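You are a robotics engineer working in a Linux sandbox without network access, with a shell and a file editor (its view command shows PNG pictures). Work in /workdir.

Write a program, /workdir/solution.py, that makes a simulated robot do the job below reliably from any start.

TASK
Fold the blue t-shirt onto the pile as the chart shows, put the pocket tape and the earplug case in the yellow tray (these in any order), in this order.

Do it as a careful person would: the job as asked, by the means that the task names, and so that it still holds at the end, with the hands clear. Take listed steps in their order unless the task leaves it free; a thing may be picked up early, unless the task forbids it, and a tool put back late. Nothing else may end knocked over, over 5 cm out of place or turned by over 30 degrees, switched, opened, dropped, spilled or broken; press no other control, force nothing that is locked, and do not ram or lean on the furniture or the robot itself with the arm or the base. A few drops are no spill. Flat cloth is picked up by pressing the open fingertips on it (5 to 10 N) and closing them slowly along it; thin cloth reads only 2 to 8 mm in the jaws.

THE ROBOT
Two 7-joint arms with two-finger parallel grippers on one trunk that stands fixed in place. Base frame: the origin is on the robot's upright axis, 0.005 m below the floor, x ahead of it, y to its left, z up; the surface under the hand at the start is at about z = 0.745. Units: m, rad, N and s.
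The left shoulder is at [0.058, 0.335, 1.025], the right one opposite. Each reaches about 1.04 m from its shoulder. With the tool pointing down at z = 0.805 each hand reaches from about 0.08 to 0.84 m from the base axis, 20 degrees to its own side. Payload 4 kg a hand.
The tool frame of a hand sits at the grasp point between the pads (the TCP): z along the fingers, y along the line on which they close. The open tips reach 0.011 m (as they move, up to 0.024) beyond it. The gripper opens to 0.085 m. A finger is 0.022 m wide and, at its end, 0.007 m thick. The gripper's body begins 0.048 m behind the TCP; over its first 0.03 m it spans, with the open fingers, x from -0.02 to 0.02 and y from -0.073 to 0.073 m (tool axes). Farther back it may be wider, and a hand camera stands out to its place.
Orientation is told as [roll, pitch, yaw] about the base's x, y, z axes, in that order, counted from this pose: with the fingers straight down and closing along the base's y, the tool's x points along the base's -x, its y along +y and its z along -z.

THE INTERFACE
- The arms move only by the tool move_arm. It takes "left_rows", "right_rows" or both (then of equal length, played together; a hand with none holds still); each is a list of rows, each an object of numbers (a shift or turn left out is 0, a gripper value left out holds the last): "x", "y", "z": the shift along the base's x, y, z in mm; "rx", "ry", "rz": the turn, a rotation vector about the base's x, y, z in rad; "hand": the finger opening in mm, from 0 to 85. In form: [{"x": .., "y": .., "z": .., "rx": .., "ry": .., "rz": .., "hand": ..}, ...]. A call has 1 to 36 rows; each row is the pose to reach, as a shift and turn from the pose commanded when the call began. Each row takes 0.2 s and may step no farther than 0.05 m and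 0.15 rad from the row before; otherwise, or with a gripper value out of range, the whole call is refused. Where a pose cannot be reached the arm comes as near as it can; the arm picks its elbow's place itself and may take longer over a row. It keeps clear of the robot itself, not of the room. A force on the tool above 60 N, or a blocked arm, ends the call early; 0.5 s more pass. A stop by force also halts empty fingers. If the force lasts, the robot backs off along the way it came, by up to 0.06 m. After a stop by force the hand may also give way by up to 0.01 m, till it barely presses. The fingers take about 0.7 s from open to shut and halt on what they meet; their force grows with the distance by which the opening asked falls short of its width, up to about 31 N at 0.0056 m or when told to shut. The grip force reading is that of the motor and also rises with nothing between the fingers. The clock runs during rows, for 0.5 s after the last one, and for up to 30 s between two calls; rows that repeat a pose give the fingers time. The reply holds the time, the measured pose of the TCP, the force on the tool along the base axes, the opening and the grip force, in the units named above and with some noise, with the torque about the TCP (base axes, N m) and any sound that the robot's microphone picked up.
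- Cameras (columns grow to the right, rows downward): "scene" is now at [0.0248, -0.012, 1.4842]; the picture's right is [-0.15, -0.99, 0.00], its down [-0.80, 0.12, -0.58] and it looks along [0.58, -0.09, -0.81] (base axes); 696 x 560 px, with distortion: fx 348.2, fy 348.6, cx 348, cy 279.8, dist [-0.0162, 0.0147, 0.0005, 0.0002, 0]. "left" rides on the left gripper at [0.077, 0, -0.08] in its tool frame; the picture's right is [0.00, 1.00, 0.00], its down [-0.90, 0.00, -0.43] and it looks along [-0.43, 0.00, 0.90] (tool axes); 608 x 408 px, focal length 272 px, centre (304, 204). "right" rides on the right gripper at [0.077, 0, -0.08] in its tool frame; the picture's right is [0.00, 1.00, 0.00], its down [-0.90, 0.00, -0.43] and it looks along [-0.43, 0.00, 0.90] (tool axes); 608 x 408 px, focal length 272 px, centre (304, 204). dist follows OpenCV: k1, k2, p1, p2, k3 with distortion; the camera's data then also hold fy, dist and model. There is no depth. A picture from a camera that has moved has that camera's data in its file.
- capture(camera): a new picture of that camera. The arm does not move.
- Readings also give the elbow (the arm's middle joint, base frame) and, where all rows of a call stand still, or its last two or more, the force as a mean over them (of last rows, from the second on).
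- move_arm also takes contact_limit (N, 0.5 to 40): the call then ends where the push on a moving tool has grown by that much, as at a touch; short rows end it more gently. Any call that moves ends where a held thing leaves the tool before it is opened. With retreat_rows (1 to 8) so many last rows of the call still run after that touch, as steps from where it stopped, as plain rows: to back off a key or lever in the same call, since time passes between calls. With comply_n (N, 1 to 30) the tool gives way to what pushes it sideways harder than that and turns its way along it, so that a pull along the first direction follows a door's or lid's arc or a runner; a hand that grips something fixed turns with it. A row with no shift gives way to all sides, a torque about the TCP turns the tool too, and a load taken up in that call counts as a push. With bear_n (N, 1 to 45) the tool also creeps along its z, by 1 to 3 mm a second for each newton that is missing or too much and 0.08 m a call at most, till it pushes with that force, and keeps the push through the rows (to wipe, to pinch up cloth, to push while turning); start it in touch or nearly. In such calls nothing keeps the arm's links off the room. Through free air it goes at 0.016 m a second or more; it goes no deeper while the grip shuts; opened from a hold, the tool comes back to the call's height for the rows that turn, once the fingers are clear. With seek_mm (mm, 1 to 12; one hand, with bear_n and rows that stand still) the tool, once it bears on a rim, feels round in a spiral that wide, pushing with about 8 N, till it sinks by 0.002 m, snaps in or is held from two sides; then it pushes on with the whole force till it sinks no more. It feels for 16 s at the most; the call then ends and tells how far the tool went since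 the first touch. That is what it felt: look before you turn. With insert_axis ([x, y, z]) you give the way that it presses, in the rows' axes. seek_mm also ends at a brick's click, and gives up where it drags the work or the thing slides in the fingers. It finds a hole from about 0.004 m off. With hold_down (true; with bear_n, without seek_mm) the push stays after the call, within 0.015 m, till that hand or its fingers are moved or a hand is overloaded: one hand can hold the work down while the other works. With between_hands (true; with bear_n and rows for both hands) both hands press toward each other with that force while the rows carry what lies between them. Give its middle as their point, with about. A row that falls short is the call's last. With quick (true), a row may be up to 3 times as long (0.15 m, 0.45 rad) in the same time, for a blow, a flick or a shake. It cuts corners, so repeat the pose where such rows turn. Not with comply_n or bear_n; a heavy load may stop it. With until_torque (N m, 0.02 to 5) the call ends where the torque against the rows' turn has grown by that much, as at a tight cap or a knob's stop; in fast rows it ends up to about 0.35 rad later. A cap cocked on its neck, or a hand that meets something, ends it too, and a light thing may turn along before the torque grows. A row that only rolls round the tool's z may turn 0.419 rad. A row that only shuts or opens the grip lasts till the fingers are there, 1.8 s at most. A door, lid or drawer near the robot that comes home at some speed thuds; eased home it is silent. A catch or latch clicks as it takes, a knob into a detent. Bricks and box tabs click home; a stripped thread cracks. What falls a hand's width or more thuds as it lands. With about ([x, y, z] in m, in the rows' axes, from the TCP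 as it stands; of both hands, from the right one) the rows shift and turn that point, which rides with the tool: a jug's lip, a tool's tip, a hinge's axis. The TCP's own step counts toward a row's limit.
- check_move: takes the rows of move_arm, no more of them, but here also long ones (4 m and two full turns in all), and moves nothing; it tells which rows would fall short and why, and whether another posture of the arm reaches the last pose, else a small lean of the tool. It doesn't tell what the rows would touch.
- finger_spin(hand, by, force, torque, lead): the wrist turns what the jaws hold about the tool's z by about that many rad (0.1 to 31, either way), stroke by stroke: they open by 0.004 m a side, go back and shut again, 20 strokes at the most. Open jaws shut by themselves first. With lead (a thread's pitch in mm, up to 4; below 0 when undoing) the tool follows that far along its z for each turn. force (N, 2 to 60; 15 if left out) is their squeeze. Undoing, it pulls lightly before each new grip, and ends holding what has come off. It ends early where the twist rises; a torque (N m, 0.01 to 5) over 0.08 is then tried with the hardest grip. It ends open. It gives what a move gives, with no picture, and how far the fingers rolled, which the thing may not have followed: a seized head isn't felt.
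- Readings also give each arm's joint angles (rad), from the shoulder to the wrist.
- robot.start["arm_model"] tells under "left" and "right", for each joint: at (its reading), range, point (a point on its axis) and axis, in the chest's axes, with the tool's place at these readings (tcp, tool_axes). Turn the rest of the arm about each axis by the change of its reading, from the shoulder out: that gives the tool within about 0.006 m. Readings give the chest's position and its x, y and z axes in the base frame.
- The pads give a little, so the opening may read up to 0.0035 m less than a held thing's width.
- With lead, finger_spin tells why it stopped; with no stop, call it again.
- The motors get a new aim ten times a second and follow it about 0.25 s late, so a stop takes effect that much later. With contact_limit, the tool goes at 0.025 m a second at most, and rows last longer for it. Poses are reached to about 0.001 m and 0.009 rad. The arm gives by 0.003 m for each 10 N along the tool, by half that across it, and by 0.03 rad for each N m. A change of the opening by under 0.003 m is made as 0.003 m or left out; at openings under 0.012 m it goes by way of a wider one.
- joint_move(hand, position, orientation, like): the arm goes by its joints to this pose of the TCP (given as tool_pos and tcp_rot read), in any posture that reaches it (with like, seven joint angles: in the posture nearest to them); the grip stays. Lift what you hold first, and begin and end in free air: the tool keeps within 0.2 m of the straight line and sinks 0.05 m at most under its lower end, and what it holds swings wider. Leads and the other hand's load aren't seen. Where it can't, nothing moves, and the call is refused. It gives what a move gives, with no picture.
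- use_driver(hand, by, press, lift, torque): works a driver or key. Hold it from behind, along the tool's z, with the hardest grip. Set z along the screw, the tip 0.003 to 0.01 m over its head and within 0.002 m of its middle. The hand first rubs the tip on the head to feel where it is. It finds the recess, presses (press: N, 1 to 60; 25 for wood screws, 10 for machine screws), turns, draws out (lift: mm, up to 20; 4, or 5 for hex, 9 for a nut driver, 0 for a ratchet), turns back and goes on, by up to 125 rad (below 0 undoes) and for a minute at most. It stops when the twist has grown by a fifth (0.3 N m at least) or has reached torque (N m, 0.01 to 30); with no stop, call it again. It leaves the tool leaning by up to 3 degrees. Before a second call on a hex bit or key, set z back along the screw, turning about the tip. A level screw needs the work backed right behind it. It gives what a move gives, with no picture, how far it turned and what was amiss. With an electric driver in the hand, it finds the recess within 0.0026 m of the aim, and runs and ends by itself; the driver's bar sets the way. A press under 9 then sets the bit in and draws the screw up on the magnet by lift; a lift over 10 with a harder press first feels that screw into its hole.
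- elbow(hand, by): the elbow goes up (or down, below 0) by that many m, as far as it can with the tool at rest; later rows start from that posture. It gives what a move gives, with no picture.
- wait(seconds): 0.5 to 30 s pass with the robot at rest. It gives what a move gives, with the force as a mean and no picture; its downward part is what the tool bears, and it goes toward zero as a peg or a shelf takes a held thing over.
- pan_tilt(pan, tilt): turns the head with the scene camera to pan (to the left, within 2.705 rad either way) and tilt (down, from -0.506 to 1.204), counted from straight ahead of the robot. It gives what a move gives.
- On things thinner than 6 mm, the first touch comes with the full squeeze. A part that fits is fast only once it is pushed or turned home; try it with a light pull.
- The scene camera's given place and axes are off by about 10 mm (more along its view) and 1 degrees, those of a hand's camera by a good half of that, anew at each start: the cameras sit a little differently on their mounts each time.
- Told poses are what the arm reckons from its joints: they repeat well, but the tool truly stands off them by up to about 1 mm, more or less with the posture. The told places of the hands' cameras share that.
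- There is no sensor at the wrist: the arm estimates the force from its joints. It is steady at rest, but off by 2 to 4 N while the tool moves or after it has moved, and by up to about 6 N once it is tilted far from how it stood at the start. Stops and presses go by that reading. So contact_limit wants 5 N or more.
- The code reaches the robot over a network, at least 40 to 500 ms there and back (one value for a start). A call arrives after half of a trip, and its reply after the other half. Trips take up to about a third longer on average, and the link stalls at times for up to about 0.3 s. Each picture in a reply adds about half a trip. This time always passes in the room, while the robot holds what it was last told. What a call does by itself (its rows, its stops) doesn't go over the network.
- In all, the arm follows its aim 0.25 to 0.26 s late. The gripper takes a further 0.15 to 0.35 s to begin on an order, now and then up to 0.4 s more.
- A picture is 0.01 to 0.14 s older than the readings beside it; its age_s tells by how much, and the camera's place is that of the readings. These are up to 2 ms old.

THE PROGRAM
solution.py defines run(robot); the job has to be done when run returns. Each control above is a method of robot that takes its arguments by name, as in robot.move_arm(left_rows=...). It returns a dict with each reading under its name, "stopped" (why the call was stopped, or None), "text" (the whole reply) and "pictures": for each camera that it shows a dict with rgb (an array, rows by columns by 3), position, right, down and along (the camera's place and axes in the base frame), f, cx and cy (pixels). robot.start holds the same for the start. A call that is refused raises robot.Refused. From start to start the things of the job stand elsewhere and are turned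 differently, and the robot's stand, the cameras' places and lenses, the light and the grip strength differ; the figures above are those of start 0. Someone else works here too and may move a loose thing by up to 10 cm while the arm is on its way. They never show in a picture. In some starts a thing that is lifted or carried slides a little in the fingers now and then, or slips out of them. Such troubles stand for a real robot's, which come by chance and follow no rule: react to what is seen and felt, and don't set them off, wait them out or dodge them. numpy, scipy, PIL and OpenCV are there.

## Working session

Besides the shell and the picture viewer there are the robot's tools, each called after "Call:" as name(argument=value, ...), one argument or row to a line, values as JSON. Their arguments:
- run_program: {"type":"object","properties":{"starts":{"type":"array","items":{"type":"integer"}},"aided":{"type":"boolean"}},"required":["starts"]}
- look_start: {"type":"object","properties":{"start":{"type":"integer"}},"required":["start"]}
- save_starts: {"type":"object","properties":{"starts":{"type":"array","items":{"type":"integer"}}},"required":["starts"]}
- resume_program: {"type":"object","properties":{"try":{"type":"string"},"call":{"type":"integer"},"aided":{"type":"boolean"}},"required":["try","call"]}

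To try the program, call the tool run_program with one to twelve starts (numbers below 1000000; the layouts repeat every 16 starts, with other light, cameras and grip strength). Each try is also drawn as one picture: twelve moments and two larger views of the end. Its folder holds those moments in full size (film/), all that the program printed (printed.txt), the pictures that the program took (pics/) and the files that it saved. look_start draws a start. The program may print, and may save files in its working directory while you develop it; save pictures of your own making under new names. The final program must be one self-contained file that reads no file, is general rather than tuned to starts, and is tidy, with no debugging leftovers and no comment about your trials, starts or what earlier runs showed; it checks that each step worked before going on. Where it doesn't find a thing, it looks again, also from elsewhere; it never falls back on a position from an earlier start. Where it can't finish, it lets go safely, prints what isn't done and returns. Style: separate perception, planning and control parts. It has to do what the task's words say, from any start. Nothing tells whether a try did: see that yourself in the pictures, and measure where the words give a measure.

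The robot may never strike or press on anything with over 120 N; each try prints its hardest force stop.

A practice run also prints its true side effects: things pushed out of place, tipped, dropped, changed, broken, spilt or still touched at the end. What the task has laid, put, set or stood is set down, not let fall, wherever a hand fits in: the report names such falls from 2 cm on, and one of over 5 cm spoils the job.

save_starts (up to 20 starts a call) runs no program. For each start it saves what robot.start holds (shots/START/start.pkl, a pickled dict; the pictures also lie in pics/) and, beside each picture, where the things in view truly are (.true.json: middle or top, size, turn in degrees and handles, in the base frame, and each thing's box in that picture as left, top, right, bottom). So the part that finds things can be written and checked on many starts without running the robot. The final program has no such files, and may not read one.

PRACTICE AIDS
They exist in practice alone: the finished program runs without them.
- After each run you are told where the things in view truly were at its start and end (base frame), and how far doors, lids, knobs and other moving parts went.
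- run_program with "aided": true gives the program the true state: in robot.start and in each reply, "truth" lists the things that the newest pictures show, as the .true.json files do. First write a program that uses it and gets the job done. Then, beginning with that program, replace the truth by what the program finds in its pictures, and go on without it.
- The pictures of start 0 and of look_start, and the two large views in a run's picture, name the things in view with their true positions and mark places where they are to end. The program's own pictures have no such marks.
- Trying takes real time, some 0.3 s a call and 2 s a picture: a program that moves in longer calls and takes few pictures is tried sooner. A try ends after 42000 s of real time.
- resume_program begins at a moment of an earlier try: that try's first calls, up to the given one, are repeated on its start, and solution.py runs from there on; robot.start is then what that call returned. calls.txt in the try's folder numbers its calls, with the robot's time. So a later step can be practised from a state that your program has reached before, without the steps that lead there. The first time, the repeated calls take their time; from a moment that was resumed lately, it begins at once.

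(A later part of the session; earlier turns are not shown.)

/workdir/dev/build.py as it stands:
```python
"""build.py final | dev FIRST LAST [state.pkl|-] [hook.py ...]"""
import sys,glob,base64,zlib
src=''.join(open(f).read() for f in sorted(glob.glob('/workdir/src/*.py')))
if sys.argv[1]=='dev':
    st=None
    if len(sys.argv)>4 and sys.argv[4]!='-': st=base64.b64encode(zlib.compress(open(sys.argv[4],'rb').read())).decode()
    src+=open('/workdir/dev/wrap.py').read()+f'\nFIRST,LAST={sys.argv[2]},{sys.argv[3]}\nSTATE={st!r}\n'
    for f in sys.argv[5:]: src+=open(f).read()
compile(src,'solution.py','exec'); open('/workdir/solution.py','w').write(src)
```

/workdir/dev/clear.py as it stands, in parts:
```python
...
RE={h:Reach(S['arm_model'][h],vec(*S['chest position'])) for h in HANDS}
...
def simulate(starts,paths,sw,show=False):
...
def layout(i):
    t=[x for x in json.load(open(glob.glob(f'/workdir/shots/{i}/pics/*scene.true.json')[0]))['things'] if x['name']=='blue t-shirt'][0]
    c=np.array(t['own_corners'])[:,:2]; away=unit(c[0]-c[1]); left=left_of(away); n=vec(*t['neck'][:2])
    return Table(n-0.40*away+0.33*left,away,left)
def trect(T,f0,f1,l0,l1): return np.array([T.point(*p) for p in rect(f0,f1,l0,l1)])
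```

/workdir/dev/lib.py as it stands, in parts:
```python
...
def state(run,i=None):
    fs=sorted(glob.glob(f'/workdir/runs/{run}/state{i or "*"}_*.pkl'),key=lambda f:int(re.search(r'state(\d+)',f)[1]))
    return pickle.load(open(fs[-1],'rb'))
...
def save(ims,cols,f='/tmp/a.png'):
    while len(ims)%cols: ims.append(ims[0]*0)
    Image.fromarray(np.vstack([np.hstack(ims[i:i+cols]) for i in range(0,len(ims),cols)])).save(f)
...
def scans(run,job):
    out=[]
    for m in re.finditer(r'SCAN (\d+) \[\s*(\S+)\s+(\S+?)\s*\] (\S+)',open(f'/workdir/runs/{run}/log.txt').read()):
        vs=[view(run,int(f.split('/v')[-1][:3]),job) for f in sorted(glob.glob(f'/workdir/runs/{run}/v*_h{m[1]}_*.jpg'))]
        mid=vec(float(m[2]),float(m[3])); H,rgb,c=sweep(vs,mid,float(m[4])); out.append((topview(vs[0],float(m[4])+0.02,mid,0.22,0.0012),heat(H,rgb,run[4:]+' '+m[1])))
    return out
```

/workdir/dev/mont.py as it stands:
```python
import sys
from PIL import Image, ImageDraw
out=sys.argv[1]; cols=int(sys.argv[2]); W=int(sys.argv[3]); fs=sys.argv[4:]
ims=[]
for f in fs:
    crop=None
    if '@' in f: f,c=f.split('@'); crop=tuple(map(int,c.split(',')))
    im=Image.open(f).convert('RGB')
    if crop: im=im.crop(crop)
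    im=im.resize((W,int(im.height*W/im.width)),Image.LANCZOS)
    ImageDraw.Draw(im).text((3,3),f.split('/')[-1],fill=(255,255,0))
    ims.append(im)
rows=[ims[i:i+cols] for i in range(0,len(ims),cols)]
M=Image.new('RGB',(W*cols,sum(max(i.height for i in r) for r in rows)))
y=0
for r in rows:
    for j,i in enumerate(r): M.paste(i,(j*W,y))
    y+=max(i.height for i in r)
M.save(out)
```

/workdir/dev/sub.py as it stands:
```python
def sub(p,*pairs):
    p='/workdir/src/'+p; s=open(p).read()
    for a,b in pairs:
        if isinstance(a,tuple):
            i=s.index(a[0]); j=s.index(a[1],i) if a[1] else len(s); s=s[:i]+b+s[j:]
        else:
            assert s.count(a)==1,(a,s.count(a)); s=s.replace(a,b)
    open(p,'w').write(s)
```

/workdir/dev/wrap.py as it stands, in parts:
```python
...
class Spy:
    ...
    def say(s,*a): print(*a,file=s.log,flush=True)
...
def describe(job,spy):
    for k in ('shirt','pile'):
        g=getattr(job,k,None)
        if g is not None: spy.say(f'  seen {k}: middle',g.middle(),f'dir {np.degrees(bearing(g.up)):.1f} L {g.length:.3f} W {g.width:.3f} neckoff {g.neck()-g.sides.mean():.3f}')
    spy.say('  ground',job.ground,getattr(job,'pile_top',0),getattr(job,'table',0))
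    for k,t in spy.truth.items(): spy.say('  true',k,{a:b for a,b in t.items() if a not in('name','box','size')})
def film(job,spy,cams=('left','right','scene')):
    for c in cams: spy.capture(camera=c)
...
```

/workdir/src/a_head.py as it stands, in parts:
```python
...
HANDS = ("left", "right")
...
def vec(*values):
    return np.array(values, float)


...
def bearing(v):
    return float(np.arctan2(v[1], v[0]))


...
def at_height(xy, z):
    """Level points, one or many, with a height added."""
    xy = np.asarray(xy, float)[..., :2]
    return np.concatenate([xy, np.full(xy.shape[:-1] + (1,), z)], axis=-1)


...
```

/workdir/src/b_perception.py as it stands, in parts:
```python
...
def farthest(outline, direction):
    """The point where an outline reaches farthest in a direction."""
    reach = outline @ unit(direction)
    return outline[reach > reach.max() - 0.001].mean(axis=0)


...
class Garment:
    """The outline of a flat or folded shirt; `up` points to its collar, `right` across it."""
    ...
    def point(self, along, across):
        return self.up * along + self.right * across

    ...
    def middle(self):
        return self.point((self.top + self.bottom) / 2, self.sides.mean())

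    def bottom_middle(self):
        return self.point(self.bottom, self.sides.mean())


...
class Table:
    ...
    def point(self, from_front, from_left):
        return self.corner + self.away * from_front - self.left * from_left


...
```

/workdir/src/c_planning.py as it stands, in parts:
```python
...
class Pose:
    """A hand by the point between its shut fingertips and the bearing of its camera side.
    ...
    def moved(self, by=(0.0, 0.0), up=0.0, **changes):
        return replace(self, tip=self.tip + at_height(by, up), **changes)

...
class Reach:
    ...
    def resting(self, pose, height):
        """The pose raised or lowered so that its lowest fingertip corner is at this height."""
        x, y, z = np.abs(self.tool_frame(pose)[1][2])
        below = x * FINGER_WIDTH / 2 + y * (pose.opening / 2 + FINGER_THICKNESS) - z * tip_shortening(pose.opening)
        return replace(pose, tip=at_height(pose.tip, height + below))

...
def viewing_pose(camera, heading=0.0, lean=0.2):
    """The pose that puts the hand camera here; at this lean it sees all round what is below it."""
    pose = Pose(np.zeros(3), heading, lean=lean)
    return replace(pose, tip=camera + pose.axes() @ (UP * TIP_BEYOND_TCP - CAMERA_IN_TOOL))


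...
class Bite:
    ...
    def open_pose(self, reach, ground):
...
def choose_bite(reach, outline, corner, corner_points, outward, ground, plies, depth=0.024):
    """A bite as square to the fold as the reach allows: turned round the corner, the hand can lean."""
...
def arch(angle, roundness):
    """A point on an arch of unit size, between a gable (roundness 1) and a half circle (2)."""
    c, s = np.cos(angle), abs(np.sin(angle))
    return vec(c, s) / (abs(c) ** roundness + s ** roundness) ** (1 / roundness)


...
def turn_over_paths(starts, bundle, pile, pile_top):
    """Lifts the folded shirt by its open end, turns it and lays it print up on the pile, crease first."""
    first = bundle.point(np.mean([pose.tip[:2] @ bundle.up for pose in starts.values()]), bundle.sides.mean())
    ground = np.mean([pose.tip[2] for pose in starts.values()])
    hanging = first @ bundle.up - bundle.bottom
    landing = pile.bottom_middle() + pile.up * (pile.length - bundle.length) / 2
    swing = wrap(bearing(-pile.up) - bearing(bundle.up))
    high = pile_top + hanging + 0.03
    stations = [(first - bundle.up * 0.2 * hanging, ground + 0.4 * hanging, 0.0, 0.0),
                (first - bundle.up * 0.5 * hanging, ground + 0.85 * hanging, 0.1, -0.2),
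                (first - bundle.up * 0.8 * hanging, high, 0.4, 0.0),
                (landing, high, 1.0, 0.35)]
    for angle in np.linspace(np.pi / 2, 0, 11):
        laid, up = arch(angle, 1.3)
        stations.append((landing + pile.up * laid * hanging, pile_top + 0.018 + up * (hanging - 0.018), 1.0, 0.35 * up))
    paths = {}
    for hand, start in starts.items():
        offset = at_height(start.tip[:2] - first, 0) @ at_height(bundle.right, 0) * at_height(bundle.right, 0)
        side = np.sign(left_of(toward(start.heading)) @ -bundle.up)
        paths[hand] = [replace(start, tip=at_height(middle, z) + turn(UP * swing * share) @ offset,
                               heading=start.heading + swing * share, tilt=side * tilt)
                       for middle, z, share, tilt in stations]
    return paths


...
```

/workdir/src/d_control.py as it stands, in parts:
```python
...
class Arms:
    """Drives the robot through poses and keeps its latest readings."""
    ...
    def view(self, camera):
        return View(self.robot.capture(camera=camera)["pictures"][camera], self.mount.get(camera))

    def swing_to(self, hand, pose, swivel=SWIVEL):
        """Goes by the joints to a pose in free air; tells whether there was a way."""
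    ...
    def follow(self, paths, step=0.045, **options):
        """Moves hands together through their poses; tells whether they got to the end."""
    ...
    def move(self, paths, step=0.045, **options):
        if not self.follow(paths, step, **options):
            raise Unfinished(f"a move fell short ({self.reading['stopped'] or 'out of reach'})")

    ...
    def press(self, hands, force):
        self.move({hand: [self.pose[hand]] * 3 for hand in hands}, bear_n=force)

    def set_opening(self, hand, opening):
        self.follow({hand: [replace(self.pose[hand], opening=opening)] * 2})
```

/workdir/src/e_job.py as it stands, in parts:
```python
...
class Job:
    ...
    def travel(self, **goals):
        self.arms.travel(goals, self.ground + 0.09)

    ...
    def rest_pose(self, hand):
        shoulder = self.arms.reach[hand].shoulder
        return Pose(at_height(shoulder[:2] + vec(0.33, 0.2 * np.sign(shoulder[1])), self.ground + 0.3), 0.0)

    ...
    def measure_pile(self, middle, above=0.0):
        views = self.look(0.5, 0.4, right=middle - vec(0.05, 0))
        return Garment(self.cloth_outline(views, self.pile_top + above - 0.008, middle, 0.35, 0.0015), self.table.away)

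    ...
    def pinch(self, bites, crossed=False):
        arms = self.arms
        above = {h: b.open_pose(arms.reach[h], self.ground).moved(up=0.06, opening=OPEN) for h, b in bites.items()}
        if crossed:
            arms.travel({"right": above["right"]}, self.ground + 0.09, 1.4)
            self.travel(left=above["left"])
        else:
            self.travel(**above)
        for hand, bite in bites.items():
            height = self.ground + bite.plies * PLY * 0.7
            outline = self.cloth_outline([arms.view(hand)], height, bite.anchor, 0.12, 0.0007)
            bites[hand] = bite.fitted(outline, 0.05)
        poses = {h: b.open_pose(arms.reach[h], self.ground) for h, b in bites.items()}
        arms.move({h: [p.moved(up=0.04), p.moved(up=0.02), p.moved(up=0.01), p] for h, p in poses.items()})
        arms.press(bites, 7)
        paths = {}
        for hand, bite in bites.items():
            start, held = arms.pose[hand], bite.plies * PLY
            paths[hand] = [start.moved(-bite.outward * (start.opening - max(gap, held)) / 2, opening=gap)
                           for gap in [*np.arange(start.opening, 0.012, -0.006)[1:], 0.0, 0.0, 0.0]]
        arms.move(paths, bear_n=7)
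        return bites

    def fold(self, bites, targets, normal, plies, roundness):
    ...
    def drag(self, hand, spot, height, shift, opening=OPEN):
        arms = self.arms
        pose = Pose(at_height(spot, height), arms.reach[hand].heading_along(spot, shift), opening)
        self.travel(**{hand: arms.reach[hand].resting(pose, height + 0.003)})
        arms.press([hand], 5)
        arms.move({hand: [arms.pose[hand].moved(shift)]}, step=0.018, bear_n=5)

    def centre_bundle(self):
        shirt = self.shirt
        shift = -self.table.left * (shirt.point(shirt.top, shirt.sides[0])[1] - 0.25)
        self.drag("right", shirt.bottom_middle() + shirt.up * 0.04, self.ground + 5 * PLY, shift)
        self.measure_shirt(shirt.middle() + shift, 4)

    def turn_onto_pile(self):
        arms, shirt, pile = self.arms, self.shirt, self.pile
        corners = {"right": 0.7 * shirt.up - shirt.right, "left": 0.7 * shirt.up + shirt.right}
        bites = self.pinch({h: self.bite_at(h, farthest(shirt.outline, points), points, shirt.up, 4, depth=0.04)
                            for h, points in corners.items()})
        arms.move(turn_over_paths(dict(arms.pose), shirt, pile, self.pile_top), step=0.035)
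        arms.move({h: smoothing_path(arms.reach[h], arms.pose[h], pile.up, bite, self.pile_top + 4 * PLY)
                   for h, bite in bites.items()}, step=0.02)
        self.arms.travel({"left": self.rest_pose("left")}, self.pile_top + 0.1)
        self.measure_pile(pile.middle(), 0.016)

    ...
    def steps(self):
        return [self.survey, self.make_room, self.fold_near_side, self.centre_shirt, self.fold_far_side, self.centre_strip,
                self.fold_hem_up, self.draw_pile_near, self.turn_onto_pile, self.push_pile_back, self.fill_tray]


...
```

View /tmp/a.png

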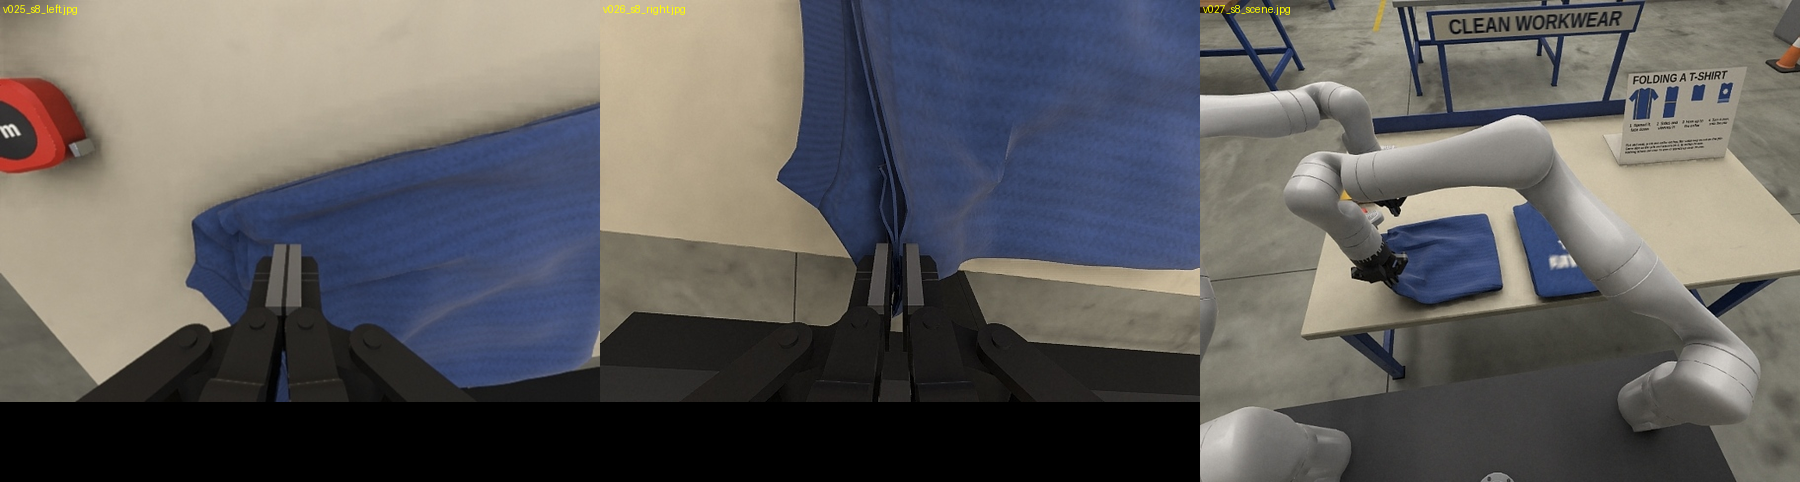

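```bash
cd /workdir && cat > dev/pinches.py <<'E'
import re,sys,glob
for f in sorted(glob.glob(f'/workdir/runs/{sys.argv[1]}*/log.txt')):
    calls=[];step=''
    for l in open(f):
        if l.startswith('=== STEP'): step=l.split()[2]
        m=re.match(r'(\d+) (move_arm|wait) t=(\S+) real=\S+ (.*)',l)
        if m: calls.append(dict(n=m[1],t=float(m[3]),a=m[4],s=step,h={}))
        m=re.match(r'\s+([lr]) \[.*?, .*?, (.*?)\] F .* w (\S+) g (\S+)',l)
        if m and calls: calls[-1]['h'][m[1]]=(float(m[3])*1e3,float(m[4]),float(m[2]))
    for i,c in enumerate(calls):
        if 'bear_n' in c['a'] and i and any(c['h'][h][0]<15<calls[i-1]['h'].get(h,(0,))[0] for h in c['h']):
            print(f.split('/')[-2],'s'+c['s'],c['n'],'dt %.1f'%(c['t']-calls[i-1]['t']),*[h+' dz %.1f '%((c['h'][h][2]-calls[i-1]['h'][h][2])*1e3)+' > '.join('%.1f/%.0f'%d['h'][h][:2] for d in calls[i:i+4] if h in d['h'] and d['h'][h][0]<14)+' |' for h in c['h']])
E
python3 dev/pinches.py 0
```

```text
008_start0 s2 55 dt 2.5 l dz 0.8 2.0/31 > 2.0/31 > 2.0/31 | r dz 1.1 1.6/31 > 1.6/31 > 1.6/31 |
008_start0 s4 82 dt 7.1 l dz 0.3 2.8/6 > 2.4/4 > 2.4/4 | r dz 0.6 0.0/24 > 0.0/25 > 0.0/25 |
008_start4 s2 55 dt 7.0 l dz 1.0 1.6/30 > 1.6/30 > 1.6/30 | r dz 0.9 5.6/4 > 5.6/4 > 5.6/4 |
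008_start4 s4 82 dt 2.4 l dz 0.0 2.9/30 > 2.9/30 > 2.9/30 | r dz 0.2 0.0/23 > 0.0/24 > 0.0/23 |
009_start0 s0 6 dt 7.1 r dz 1.4 2.0/8 > 2.0/7 |
009_start0 s0 16 dt 2.4 r dz 0.6 1.6/32 > 1.6/31 |
009_start0 s0 26 dt 2.5 r dz 0.8 2.0/30 > 2.0/31 |
009_start0 s0 36 dt 7.0 r dz 1.2 3.2/8 > 3.2/8 |
009_start0 s0 46 dt 7.1 r dz -1.0 0.0/10 > 0.0/10 |
011_start0 s2 72 dt 7.0 l dz 0.4 2.4/31 > 2.4/30 | r dz 0.3 2.8/4 > 1.6/31 |
011_start0 s4 91 dt 7.0 l dz -0.1 2.8/4 > 1.2/31 | r dz 0.0 1.6/31 > 1.2/31 |
011_start0 s6 113 dt 7.1 l dz 0.5 3.6/5 > 3.6/4 > 3.6/4 | r dz 0.6 4.4/9 > 4.0/8 > 4.0/8 |
011_start0 s8 146 dt 2.5 l dz 2.6 7.6/27 > 6.8/25 > 6.8/24 > 6.8/24 | r dz 2.4 7.2/24 > 6.8/22 > 6.4/22 > 6.4/22 |
011_start12 s2 70 dt 2.4 l dz 0.1 2.0/23 > 2.0/22 | r dz 0.4 1.7/23 > 1.7/23 |
011_start12 s4 89 dt 2.7 l dz 0.2 2.0/23 > 2.0/23 | r dz 0.2 1.4/22 > 0.0/19 |
011_start5 s2 79 dt 2.5 l dz 0.0 2.5/26 > 2.5/26 | r dz 0.7 1.5/25 > 1.5/26 |
011_start5 s4 100 dt 2.4 l dz 0.6 1.5/25 > 1.5/26 | r dz -0.1 1.2/26 > 0.0/21 |
012_start0 s8 23 dt 2.7 l dz 7.3 6.0/24 > 4.4/19 > 3.6/31 > 3.6/31 | r dz 6.0 6.0/19 > 4.8/31 > 4.4/31 > 4.4/31 |
013_start0 s8 51 dt 2.6 l dz 8.1 4.8/19 > 2.4/31 > 2.4/31 | r dz 4.9 5.6/20 > 5.2/19 > 5.2/19 |
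014_start0 s8 23 dt 7.2 l dz 6.2 7.2/6 > 0.0/21 | r dz 6.1 6.0/16 > 4.4/30 |
```

```bash
cd /workdir && cat > dev/h_g2.py <<'E'
def hook(job,spy):
    def test():
        a=job.arms; R=spy._r
        def go(gaps,dx=0,**o):
            t=a.reading['time']
            a.reading=r=R.move_arm(right_rows=[dict(hand=float(g),y=float(dx*(gaps[0]-max(g,4))/2)) for g in gaps],**o)
            return '%.1f/%.0f(%.1f)'%(r['right_width']*1e3,r['right_grip_force'],r['time']-t)
        a.swing_to('right',job.rest_pose('right'))
        pats={'A':[26.7,21.3,16,10.7,5.3,0,0,0],'B':[26,20,14,0,0,0],'C':[0,0],'D':[26,20,14,14,14,0]}
        for where in ('air','table'):
            for k,p in pats.items():
                out=[]
                for i in range(6):
                    pose=a.reach['right'].resting(Pose(vec(0.40,-0.35,0.8),0.0,0.032,tilt=0.1),0.747 if where=='table' else 0.8)
                    a.follow({'right':[pose.moved(up=0.01),pose]})
                    o={}
                    if where=='table': a.press(['right'],7); o=dict(bear_n=7)
                    s=go(p,0 if k in 'CD' else 1,**o)
                    if a.reading['right_grip_force']<18:
                        s+=' again '+go([0,0])
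                        if a.reading['right_grip_force']<18: s+=' 1mm '+go([1,0])
                        if a.reading['right_grip_force']<18: s+=' 4mm '+go([4,0])
                    out.append(s)
                print(where,k,' | '.join(out))
    job.steps=lambda:[test]
    job.__class__.__getstate__=lambda s:{k:v for k,v in s.__dict__.items() if k!='steps'}
E
python3 dev/build.py dev 0 1 - dev/h_g2.py
```

```text
(no output)
```

Call:
run_program(
  starts=[0],
  aided=true,
)

```text
start 0: the program ran to its end; ended at 217 s after 121 calls; force stops 0; side effects: none; picture: runs/015_start0/film.png
truly, at the start (base frame, m): blue t-shirt middle [0.732, -0.195, 0.747], its own corners (two of the hem, then the upper outer ends) [[0.981, -0.563, 0.747], [0.484, -0.563, 0.747], [0.37, -0.013, 0.747], [1.094, -0.013, 0.746]], the middle of its top edge [0.732, 0.118, 0.747], 100% lying open; pocket tape middle [0.387, 0.184, 0.758], turned -173.0 degrees; yellow tray top [0.537, 0.229, 0.749], turned -90.0 degrees; earplug case middle [0.394, 0.355, 0.755], turned 70.0 degrees; yellow tray middle [0.537, 0.229, 0.76], turned -90.0 degrees
truly, at the end (base frame, m): blue t-shirt middle [0.732, -0.195, 0.747], its own corners (two of the hem, then the upper outer ends) [[0.981, -0.563, 0.747], [0.484, -0.563, 0.747], [0.37, -0.013, 0.747], [1.094, -0.013, 0.746]], the middle of its top edge [0.732, 0.118, 0.747], 100% lying open; pocket tape middle [0.387, 0.184, 0.758], turned -173.0 degrees; yellow tray top [0.537, 0.229, 0.749], turned -90.0 degrees; earplug case middle [0.394, 0.355, 0.755], turned 70.0 degrees; yellow tray middle [0.537, 0.229, 0.76], turned -90.0 degrees; folded t-shirt middle [0.569, -0.753, 0.774], turned -86.0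 degrees; folded t-shirt middle [0.585, -0.756, 0.754], turned -89.0 degrees
air A 0.0/25(3.0) | 0.0/22(2.7) | 0.0/22(3.1) | 0.0/22(3.0) | 0.0/22(3.0) | 0.0/23(2.8)
air B 0.0/25(2.2) | 0.0/25(2.2) | 0.0/25(2.2) | 0.0/26(2.2) | 0.0/25(2.3) | 0.0/25(2.7)
air C 0.0/25(1.6) | 0.0/25(1.6) | 0.0/25(1.6) | 0.0/25(1.7) | 0.0/25(1.5) | 0.0/25(1.6)
air D 0.0/25(3.0) | 0.0/25(3.0) | 0.0/25(2.7) | 0.0/25(2.7) | 0.0/25(2.7) | 0.0/25(2.5)
table A 0.0/24(2.7) | 0.0/23(2.8) | 0.0/25(2.6) | 0.0/22(2.6) | 0.0/25(2.5) | 0.0/24(2.7)
table B 0.0/26(2.2) | 0.0/23(2.3) | 0.0/23(2.5) | 0.0/25(2.3) | 0.0/25(2.1) | 0.0/25(2.0)
table C 0.0/22(1.5) | 0.0/24(1.6) | 0.0/24(1.6) | 0.0/24(1.8) | 0.0/24(1.5) | 0.0/25(1.6)
table D 0.0/25(2.7) | 0.0/22(3.0) | 0.0/25(2.7) | 0.0/24(2.7) | 0.0/25(2.5) | 0.0/24(3.2)
real 165
```

```bash
cd /workdir && cat > /tmp/e.py <<'E'
exec(open('dev/sub.py').read())
sub('d_control.py',
("    def set_opening(",'''    def squeeze(self, hands):
        """Shuts the fingers anew till they grip hard: on soft cloth they may halt early."""
        for _ in range(3):
            weak = [hand for hand in hands if self.reading[hand + "_grip_force"] < 21]
            if weak:
                self.follow({h: [replace(self.pose[h], opening=gap) for gap in (0.0035, 0.0)] for h in weak})

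    def set_opening('''))
sub('e_job.py',
("""        arms.move(paths, bear_n=7)
""","""        arms.move(paths, bear_n=7)
        arms.squeeze(bites)
"""),
("0.0, 0.0, 0.0]","0.0, 0.0]"),
("""        arms.move(turn_over_paths(dict(arms.pose), shirt""","""        starts = dict(arms.pose)
        for rise in (0.012, 0.03):
            arms.move({h: [starts[h].moved(up=rise)] for h in HANDS}, step=0.006)
            arms.squeeze(HANDS)
        arms.view("left"), arms.view("right")
        arms.move(turn_over_paths(starts, shirt"""),
("depth=0.04)","depth=0.05)"))
E
python3 /tmp/e.py; python3 dev/build.py dev 7 13 runs/011_start0/state8_call139.pkl dev/h_x.py
```

```text
(no output)
```

Call:
resume_program(
  try="011_start0",
  call=139,
  aided=true,
)

```text
start 0: the program ran to its end; ended at 389 s after 55 calls; force stops 0; side effects: ww pile was pushed out of place; ww tray was pushed out of place; picture: runs/016_start0/film.png
truly, at the start (base frame, m): blue t-shirt middle [0.732, -0.195, 0.747], its own corners (two of the hem, then the upper outer ends) [[0.981, -0.563, 0.747], [0.484, -0.563, 0.747], [0.37, -0.013, 0.747], [1.094, -0.013, 0.746]], the middle of its top edge [0.732, 0.118, 0.747], 100% lying open; pocket tape middle [0.387, 0.184, 0.758], turned -173.0 degrees; yellow tray top [0.537, 0.229, 0.749], turned -90.0 degrees; earplug case middle [0.394, 0.355, 0.755], turned 70.0 degrees; yellow tray middle [0.537, 0.229, 0.76], turned -90.0 degrees
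truly, at the end (base frame, m): blue t-shirt middle [0.505, -0.298, 0.797], its own corners (two of the hem, then the upper outer ends) [[0.653, -0.227, 0.8], [0.652, -0.382, 0.798], [0.513, -0.233, 0.798], [0.492, -0.329, 0.799]], the middle of its top edge [0.671, -0.284, 0.791], 26% lying open; pocket tape middle [0.691, 0.345, 0.758], turned -90.0 degrees; yellow tray top [0.839, 0.365, 0.749], turned -90.0 degrees; earplug case middle [0.692, 0.409, 0.755], turned 90.0 degrees; folded t-shirt middle [0.513, -0.29, 0.774], turned -89.0 degrees; folded t-shirt middle [0.53, -0.299, 0.754], turned -92.0 degrees
FAILED in post Unfinished('a move fell short (out of reach)')
real 808
```

```bash
cd /workdir && awk '/STEP 8/,/Traceback/' runs/016_start0/log.txt | grep -vE "true (pocket|ear|yellow|folding)|ground|capture" | cut -c1-330 | sed -n '8,200p' | awk '/STEP 9/{s=1} /SCAN/{s=0} !s'; ls runs/016_start0/*.jpg | tr '\n' ' '
```

```text
21 move_arm t=331.4 real=105 {'right_rows': 4, 'left_rows': 4}
      l [0.6183, 0.2565, 0.771] F [1.2, -0.8, 2.2] w 0.058 g 0.6 q [-0.4  1.2 -1.   1.4  0.9  1.1 -0.5]
      r [0.3876, 0.2484, 0.7716] F [-0.2, 1.1, 1.8] w 0.0584 g 0.3 q [ 0.9  1.3 -0.7  0.6  0.8  1.5 -1.1]
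22 move_arm t=332.6 real=124 {'right_rows': 3, 'left_rows': 3, 'bear_n': 7}
      l [0.6183, 0.2559, 0.7694] F [-1.2, -0.2, 6.8] w 0.058 g 1.3 q [-0.4  1.2 -1.   1.4  0.9  1.1 -0.5]
      r [0.3878, 0.2482, 0.7693] F [-0.6, 0.1, 4.2] w 0.0584 g 1.4 q [ 0.9  1.3 -0.7  0.6  0.8  1.5 -1.1]
23 move_arm t=335.7 real=184 {'right_rows': 9, 'left_rows': 9, 'bear_n': 7}
      l [0.6148, 0.2358, 0.7778] F [-0.9, 1.1, 8.4] w 0.008 g 27.7 q [-0.4  1.1 -1.   1.4  0.9  1.1 -0.5]
      r [0.392, 0.2301, 0.7785] F [0.9, 2.3, 7.0] w 0.0088 g 28.2 q [ 0.9  1.3 -0.7  0.7  0.8  1.5 -1.2]
24 move_arm t=336.9 real=214 {'left_rows': 3, 'right_rows': 3}
      l [0.6151, 0.2366, 0.7872] F [-0.1, -0.8, 1.7] w 0.0072 g 25.2 q [-0.4  1.1 -1.   1.4  0.8  1.1 -0.5]
      r [0.3912, 0.2286, 0.7853] F [0.5, 1.0, 2.9] w 0.008 g 25.3 q [ 0.9  1.3 -0.7  0.7  0.8  1.5 -1.2]
25 move_arm t=338.3 real=247 {'left_rows': 4, 'right_rows': 4}
      l [0.6146, 0.2353, 0.8075] F [-0.8, 0.7, 1.0] w 0.0072 g 25.3 q [-0.4  1.1 -1.   1.4  0.8  1.1 -0.5]
      r [0.3925, 0.23, 0.8085] F [-0.2, 0.2, 0.0] w 0.008 g 24.7 q [ 0.9  1.2 -0.7  0.7  0.8  1.5 -1.2]
28 move_arm t=347.4 real=480 {'left_rows': 36, 'right_rows': 36}
      l [0.4892, -0.1787, 1.004] F [-0.3, -1.0, 1.1] w 0.0064 g 23.4 q [ 0.7  0.9 -0.7  0.8  0.7  1.5 -2.6]
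      r [0.4878, -0.4028, 1.0041] F [0.0, 0.6, -0.6] w 0.0072 g 22.7 q [-1.1  1.  -1.9  1.8  1.1  1.5  0.9]
29 move_arm t=350.4 real=534 {'left_rows': 11, 'right_rows': 11}
      l [0.6302, -0.1781, 0.8271] F [1.1, -0.7, 5.7] w 0.0068 g 23.7 q [ 0.6  1.3 -0.7  0.4  0.7  1.4 -2.3]
      r [0.6344, -0.4016, 0.8275] F [-1.8, 0.5, 7.2] w 0.0076 g 24.1 q [-0.6  1.3 -1.5  1.3  1.3  1.5  1.2]
30 move_arm t=354.6 real=592 {'right_rows': 9, 'left_rows': 9}
      l [0.6898, -0.1753, 0.8728] F [0.2, 0.8, 1.1] w 0.028 g 0.0 q [ 0.6  1.2 -0.7  0.5  0.7  1.2 -2.2]
      r [0.6976, -0.4018, 0.868] F [-0.2, 0.2, 0.5] w 0.0284 g 0.0 q [-0.5  1.3 -1.4  0.9  1.3  1.6  1.3]
31 move_arm t=359.4 real=596 {'left_rows': 20}
      l [0.3901, 0.5301, 1.0685] F [0.5, 0.3, 0.2] w 0.0848 g 0.1 q [-1.4  0.6 -1.6  1.6  0.6  1.6 -0.1]
32 move_arm t=363.4 real=598 {'right_rows': 16}
      r [0.4213, -0.293, 1.1406] F [2.2, 0.7, 0.6] w 0.0852 g 0.0 q [-1.4  0.4 -2.1  1.8  0.6  1.3 -0.8]
  seen shirt: middle [0.503 0.107] dir 90.7 L 0.360 W 0.274 neckoff 0.010
  seen pile: middle [ 0.511 -0.293] dir 0.0 L 0.352 W 0.268 neckoff -0.003
  true blue t-shirt {'centre': [0.503, -0.297, 0.798], 'corners': [[0.663, -0.161, 0.788], [0.366, -0.171, 0.814], [0.358, -0.435, 0.796], [0.683, -0.414, 0.786]], 'top_z': 0.828, 'own_corners': [[0.653, -0.227, 0.801], [0.648, -0.383, 0.797], [0.512, -0.231, 0.798], [0.49, -0.329, 0.8]], 'lies_open': 0.26, 'neck': [0.669, -0.28
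  true folded t-shirtTrue {'centre': [0.512, -0.29, 0.774], 'yaw': -90.0, 'tilt': 0, 'foot_top_z': [0.765, 0.784]}
  true folded t-shirtFalse {'centre': [0.53, -0.299, 0.754], 'yaw': -92.0, 'tilt': 0, 'foot_top_z': [0.742, 0.767]}
SCAN 1 [ 0.511 -0.293] 0.783100299999375
  seen shirt: middle [0.503 0.107] dir 90.7 L 0.360 W 0.274 neckoff 0.010
  seen pile: middle [ 0.511 -0.293] dir 0.0 L 0.352 W 0.268 neckoff -0.003
  true blue t-shirt {'centre': [0.503, -0.297, 0.798], 'corners': [[0.663, -0.161, 0.788], [0.366, -0.171, 0.814], [0.358, -0.435, 0.796], [0.683, -0.414, 0.786]], 'top_z': 0.828, 'own_corners': [[0.653, -0.227, 0.801], [0.648, -0.383, 0.797], [0.512, -0.231, 0.798], [0.49, -0.329, 0.8]], 'lies_open': 0.26, 'neck': [0.669, -0.28
  true folded t-shirtTrue {'centre': [0.512, -0.29, 0.774], 'yaw': -90.0, 'tilt': 0, 'foot_top_z': [0.765, 0.784]}
  true folded t-shirtFalse {'centre': [0.53, -0.299, 0.754], 'yaw': -92.0, 'tilt': 0, 'foot_top_z': [0.742, 0.767]}
42 move_arm t=373.2 real=607 {'right_rows': 7}
      r [0.5845, -0.377, 0.8978] F [-0.4, -0.5, 1.2] w 0.05 g 0.1 q [-0.7  1.  -1.2  1.4  0.9  1.4 -0.6]
43 move_arm t=374.6 real=613 {'right_rows': 3}
      r [0.5853, -0.3772, 0.8286] F [-0.2, 0.1, 0.1] w 0.05 g 0.1 q [-0.6  1.1 -1.2  1.5  1.   1.3 -0.6]
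44 move_arm t=379.7 real=675 {'left_rows': 22}
      l [0.3618, -0.372, 0.8959] F [-0.2, 1.1, 0.7] w 0.05 g 0.0 q [ 1.   1.2 -0.8  0.4  0.8  1.4 -1.3]
45 move_arm t=381.0 real=691 {'left_rows': 3}
      l [0.3642, -0.3739, 0.8346] F [-0.8, -0.4, 1.0] w 0.05 g 0.1 q [ 1.   1.3 -0.8  0.5  0.8  1.3 -1.4]
46 move_arm t=382.2 real=707 {'left_rows': 3, 'bear_n': 12, 'hold_down': True}
      l [0.3645, -0.3765, 0.8221] F [0.8, 0.6, 2.7] w 0.05 g 0.2 q [ 1.   1.3 -0.8  0.4  0.8  1.3 -1.3]
47 move_arm t=383.6 real=728 {'right_rows': 3, 'bear_n': 4}
      r [0.5847, -0.3768, 0.8225] F [-1.1, -0.5, -0.6] w 0.05 g 0.1 q [-0.6  1.1 -1.1  1.5  1.   1.2 -0.6]
49 move_arm t=385.9 real=776 {'right_rows': 7, 'bear_n': 4}
      r [0.6228, -0.3772, 0.8145] F [-4.6, 0.3, 3.5] w 0.05 g 0.0 q [-0.6  1.1 -1.1  1.3  1.   1.3 -0.6]
52 move_arm t=388.1 real=806 {'left_rows': 2, 'right_rows': 2}
      l [0.3632, -0.3763, 0.8837] F [-0.1, -1.0, 0.3] w 0.05 g 0.0 q [ 1.   1.2 -0.8  0.4  0.8  1.4 -1.3]
      r [0.6256, -0.3768, 0.8828] F [-1.4, -0.2, 0.7] w 0.05 g 0.0 q [-0.6  1.  -1.2  1.3  0.9  1.4 -0.5]
Traceback (most recent call last):
runs/016_start0/v009_s7_right.jpg runs/016_start0/v015_s7_left.jpg runs/016_start0/v016_s7_right.jpg runs/016_start0/v019_s8_right.jpg runs/016_start0/v020_s8_left.jpg runs/016_start0/v026_s8_left.jpg runs/016_start0/v027_s8_right.jpg runs/016_start0/v033_s8_right.jpg runs/016_start0/v035_h1_right.jpg runs/016_start0/v037_h1_right.jpg runs/016_start0/v039_h1_right.jpg runs/016_start0/v041_h1_right.jpg runs/016_start0/v048_s9_scene.jpg runs/016_start0/v050_s9_left.jpg runs/016_start0/v051_s9_right.jpg runs/016_start0/v053_s9_left.jpg runs/016_start0/v054_s9_right.jpg runs/016_start0/v055_s9_scene.jpg 
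```

```bash
cd /workdir && cat > /tmp/t.py <<'E'
exec(open('dev/lib.py').read())
j=state('016_start0'); s=scans('016_start0',j); save([s[0][0],s[0][1]],2,'/tmp/b.png')
E
python3 /tmp/t.py; cd runs/016_start0; python3 ../../dev/mont.py /tmp/a.png 3 560 v026*.jpg v027*.jpg v033*.jpg /tmp/b.png v050*.jpg v053*.jpg; grep "true blue" log.txt | tail -1
```

```text
  true blue t-shirt {'centre': [0.505, -0.298, 0.797], 'corners': [[0.664, -0.161, 0.791], [0.364, -0.181, 0.817], [0.365, -0.435, 0.799], [0.684, -0.415, 0.785]], 'top_z': 0.828, 'own_corners': [[0.653, -0.227, 0.8], [0.652, -0.382, 0.798], [0.513, -0.233, 0.798], [0.492, -0.329, 0.799]], 'lies_open': 0.26, 'neck': [0.671, -0.284, 0.791]}
```

View /tmp/a.png

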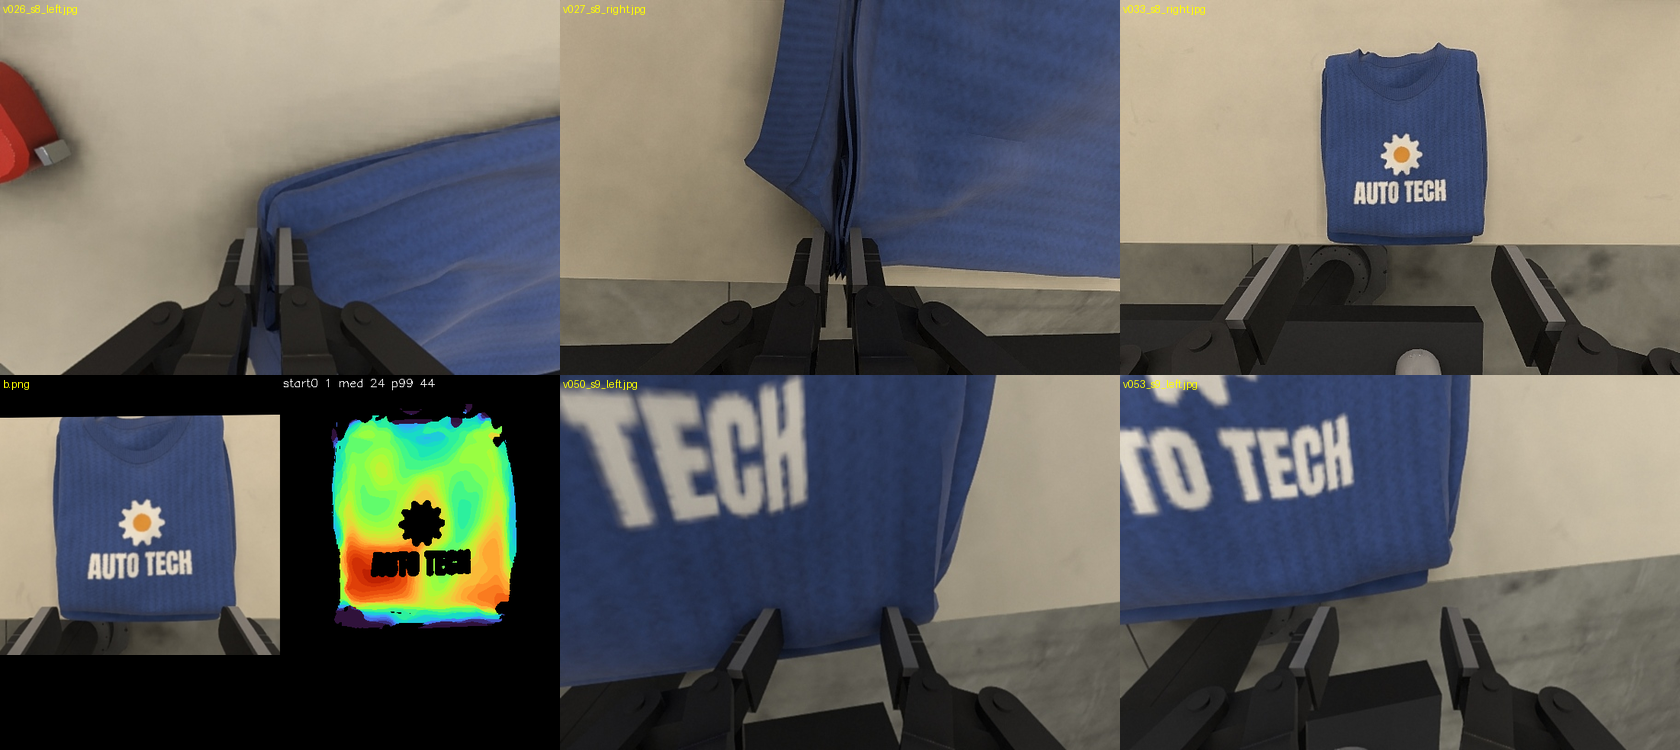

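```bash
cd /workdir && cat > /tmp/e.py <<'E'
exec(open('dev/sub.py').read())
sub('c_planning.py',
(("                (landing, high, 1.0, 0.35)]","    paths = {}\n    for hand, start in starts"),'''                (landing - pile.up * 0.05, high, 1.0, 0.0),
                (landing - pile.up * 0.05, high - 0.06, 1.0, 0.0)]
    for angle in np.linspace(np.pi / 2, 0, 9):
        laid, up = arch(angle, 1.6)
        stations.append((landing + pile.up * laid * (hanging - 0.035 * up), pile_top + 0.022 + up * (hanging - 0.055), 1.0, 0.0))
'''))
sub('e_job.py',("""        for rise in (0.012, 0.03):
            arms.move({h: [starts[h].moved(up=rise)] for h in HANDS}, step=0.006)
            arms.squeeze(HANDS)
        arms.view("left"), arms.view("right")
""","""        arms.move({h: [starts[h].moved(up=0.02)] for h in HANDS}, step=0.008)
        arms.squeeze(HANDS)
"""))
E
python3 /tmp/e.py; cat > /tmp/t.py <<'E'
exec(open('dev/clear.py').read())
for i in (0,1,4,5,8,11,12,15):
    T=layout(i); fm=max(0.015,0.355-T.point(0,0.7)[0])
    l0=(T.point(fm,0)[1]-0.25)/T.left[1]
    b=Garment(trect(T,fm,fm+0.275,l0+0.03,l0+0.36),T.left)
    p=Garment(trect(T,0.01,0.36,l0+0.42,l0+0.69),T.away)
    st={}
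    for h,pts in {"right":0.7*b.up-b.right,"left":0.7*b.up+b.right}.items():
        bt=choose_bite(RE[h],b.outline,farthest(b.outline,pts),pts,b.up,0.745,4,0.05); o=bt.open_pose(RE[h],0.745); st[h]=o.moved(-bt.outward*0.02)
    b.length=0.36
    P=turn_over_paths(st,b,p,0.783)
    print(i,p.bottom_middle(),simulate(st,P,dict(left=.6,right=.6),show=i==0))
E
python3 /tmp/t.py
```

```text
0 (0.154, 2.7, 3.0, 1) [ 0.   0.9 -0.7  1.2  0.5  1.3 -0.5] [ 0.6  0.9 -0.8  1.3  0.6  1.2 -1.2]
1 (0.147, 2.7, 3.0, 2) [ 0.4  1.  -0.6  0.5  0.6  1.8 -0.7] [ 0.   0.6 -1.1  1.5  0.4  1.2 -0.8]
2 (0.151, 2.7, 3.0, 3) [ 0.4  0.8 -0.6  0.4  0.5  1.9 -1.1] [-0.2  0.5 -1.3  1.3  0.5  1.7 -0.2]
3 (0.154, 2.7, 3.0, 4) [ 1.   0.7 -0.5  0.6  0.3  1.9 -2.7] [-1.4  0.8 -2.3  1.7  0.6  2.   0.9]
4 (0.154, 2.7, 3.0, 5) [ 1.   0.7 -0.5  0.9  0.3  1.6 -2.7] [-1.4  0.9 -2.3  1.9  0.7  1.9  0.8]
5 (0.154, 2.7, 3.0, 6) [ 0.9  0.8 -0.5  0.7  0.3  1.7 -2.6] [-1.3  0.9 -2.1  1.8  0.8  1.8  0.9]
6 (0.154, 2.7, 3.0, 7) [ 0.9  0.8 -0.4  0.6  0.3  1.7 -2.5] [-1.2  0.9 -2.   1.7  0.9  1.8  0.9]
7 (0.154, 2.7, 3.0, 8) [ 0.9  0.9 -0.4  0.5  0.3  1.8 -2.4] [-1.1  1.  -1.9  1.7  0.9  1.8  1. ]
8 (0.157, 2.7, 3.0, 9) [ 0.8  1.  -0.4  0.4  0.4  1.7 -2.4] [-1.   1.  -1.8  1.6  1.   1.8  1. ]
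9 (0.16, 2.8, 3.0, 10) [ 0.8  1.  -0.4  0.4  0.4  1.6 -2.3] [-0.9  1.1 -1.8  1.5  1.1  1.8  1. ]
10 (0.162, 2.8, 3.0, 11) [ 0.7  1.1 -0.4  0.4  0.4  1.6 -2.3] [-0.8  1.1 -1.7  1.4  1.2  1.7  1.1]
11 (0.164, 2.8, 3.0, 12) [ 0.7  1.1 -0.4  0.4  0.4  1.5 -2.3] [-0.8  1.2 -1.6  1.4  1.2  1.7  1.1]
12 (0.165, 2.8, 3.0, 13) [ 0.7  1.2 -0.4  0.5  0.4  1.4 -2.3] [-0.7  1.3 -1.6  1.3  1.3  1.7  1.1]
13 (0.166, 2.8, 3.0, 14) [ 0.7  1.2 -0.4  0.4  0.4  1.3 -2.2] [-0.7  1.4 -1.5  1.3  1.4  1.6  1.1]
0 [ 0.342 -0.305] ((0.13, 2.7, 3.0, 3.5), [[1.0, 1.2, 0.7, 1.3, 0.6, 1.9, 2.7], [1.4, 1.4, 2.3, 1.9, 1.4, 2.0, 1.3]])
1 [ 0.325 -0.3  ] ((0.13, 2.7, 3.0, 3.5), [[1.0, 1.3, 0.7, 1.1, 0.6, 1.9, 2.6], [1.5, 1.3, 2.4, 2.0, 1.3, 2.0, 1.3]])
4 [ 0.373 -0.305] ((0.13, 2.7, 3.0, 3.5), [[1.0, 1.3, 0.7, 1.3, 0.6, 1.9, 2.7], [1.4, 1.3, 2.2, 1.8, 1.3, 1.9, 1.3]])
5 [ 0.293 -0.305] ((0.13, 2.7, 3.0, 3.5), [[1.1, 1.2, 0.7, 1.4, 0.6, 1.9, 2.8], [1.4, 1.4, 2.5, 2.0, 1.4, 2.0, 1.3]])
8 [ 0.274 -0.295] ((0.13, 2.7, 3.0, 3.5), [[1.1, 1.2, 0.7, 1.1, 0.6, 1.9, 2.7], [1.5, 1.4, 2.6, 2.0, 1.4, 2.0, 1.2]])
11 [ 0.337 -0.303] ((0.13, 2.7, 3.0, 3.5), [[1.0, 1.3, 0.7, 1.2, 0.6, 1.9, 2.7], [1.4, 1.3, 2.3, 1.9, 1.3, 2.0, 1.2]])
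12 [ 0.372 -0.304] ((0.13, 2.7, 3.0, 3.5), [[1.0, 1.3, 0.7, 1.1, 0.6, 1.9, 2.6], [1.4, 1.3, 2.2, 1.9, 1.2, 1.9, 1.2]])
15 [ 0.331 -0.305] ((0.13, 2.7, 3.0, 3.5), [[1.0, 1.2, 0.7, 1.4, 0.6, 1.9, 2.8], [1.4, 1.4, 2.4, 1.9, 1.4, 2.0, 1.3]])
```

```bash
cd /workdir && cat > dev/h_scan.py <<'E'
def scan(job,spy,hand,mid,z):
    tag=spy.tag; spy.k+=1; spy.tag=f'h{spy.k}'
    for d in ((0,0),(0.07,0.02),(-0.01,0.075),(-0.03,-0.05)):
        job.arms.travel({hand:viewing_pose(at_height(mid+d+vec(-0.03,0),z+0.34),lean=0.38)},z+0.08,) ; job.arms.view(hand)
    spy.tag=tag; spy.say('SCAN',spy.k,mid,z); describe(job,spy)
def side_view(job,spy):
    p=job.pile; tag=spy.tag; spy.tag='side'
    job.arms.travel({'right':job.rest_pose('right')},job.pile_top+0.1)
    job.arms.travel({'left':Pose(at_height(p.bottom_middle()+p.up*0.08-p.right*0.23,job.pile_top-0.01),bearing(p.right),lean=1.15)},job.pile_top+0.06); job.arms.view('left')
    job.arms.travel({'left':job.rest_pose('left')},job.pile_top+0.1); spy.tag=tag
E
cat > dev/h_x.py <<'E'
def hook(job,spy):
    old=Arms.move
    def move(self,paths,step=0.045,**o):
        n=len(next(iter(paths.values())))
        if len(paths)==2 and n>=14 and not o:
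            cuts=[0,2,5,9,12,n]
            for a,b in zip(cuts,cuts[1:]):
                old(self,{h:p[a:b] for h,p in paths.items()},step); film(job,spy,('scene',))
        else: old(self,paths,step,**o)
    Arms.move=move
    def pre():
        s=vec(0,-0.10); job.drag('right',job.pile.middle()+vec(0,-0.07),job.pile_top,s); job.pile=job.measure_pile(job.pile.middle()+s)
        job.centre_bundle()
    def post():
        scan(job,spy,'right',job.pile.middle(),job.pile_top)
        try: side_view(job,spy)
        except Unfinished as e: print('side',e); job.arms.travel({'left':job.rest_pose('left')},job.pile_top+0.1)
    st=job.steps(); st[7]=pre; st[9:9]=[post]
    job.steps=lambda:st
    job.__class__.__getstate__=lambda s:{k:v for k,v in s.__dict__.items() if k!='steps'}
E
python3 dev/build.py dev 7 13 runs/011_start0/state8_call139.pkl dev/h_scan.py dev/h_x.py
```

```text
(no output)
```

Call:
resume_program(
  try="011_start0",
  call=139,
  aided=true,
)

```text
start 0: the program ran to its end; ended at 530 s after 114 calls; force stops 0; side effects: ww tray is still touched; picture: runs/017_start0/film.png
truly, at the start (base frame, m): blue t-shirt middle [0.732, -0.195, 0.747], its own corners (two of the hem, then the upper outer ends) [[0.981, -0.563, 0.747], [0.484, -0.563, 0.747], [0.37, -0.013, 0.747], [1.094, -0.013, 0.746]], the middle of its top edge [0.732, 0.118, 0.747], 100% lying open; pocket tape middle [0.387, 0.184, 0.758], turned -173.0 degrees; yellow tray top [0.537, 0.229, 0.749], turned -90.0 degrees; earplug case middle [0.394, 0.355, 0.755], turned 70.0 degrees; yellow tray middle [0.537, 0.229, 0.76], turned -90.0 degrees
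truly, at the end (base frame, m): blue t-shirt middle [0.555, -0.772, 0.797], its own corners (two of the hem, then the upper outer ends) [[0.698, -0.689, 0.805], [0.709, -0.843, 0.797], [0.56, -0.705, 0.798], [0.562, -0.825, 0.789]], the middle of its top edge [0.723, -0.748, 0.793], 27% lying open; pocket tape middle [0.428, 0.286, 0.758], turned -90.0 degrees; yellow tray top [0.533, 0.228, 0.749], turned -90.0 degrees; earplug case middle [0.658, 0.407, 0.755], turned 47.0 degrees; yellow tray middle [0.533, 0.228, 0.76], turned -90.0 degrees; folded t-shirt middle [0.564, -0.766, 0.774], turned -85.0 degrees; folded t-shirt middle [0.581, -0.763, 0.754], turned -87.0 degrees
FAILED in fill_tray Unfinished('the pocket tape could not be gripped')
real 788
```

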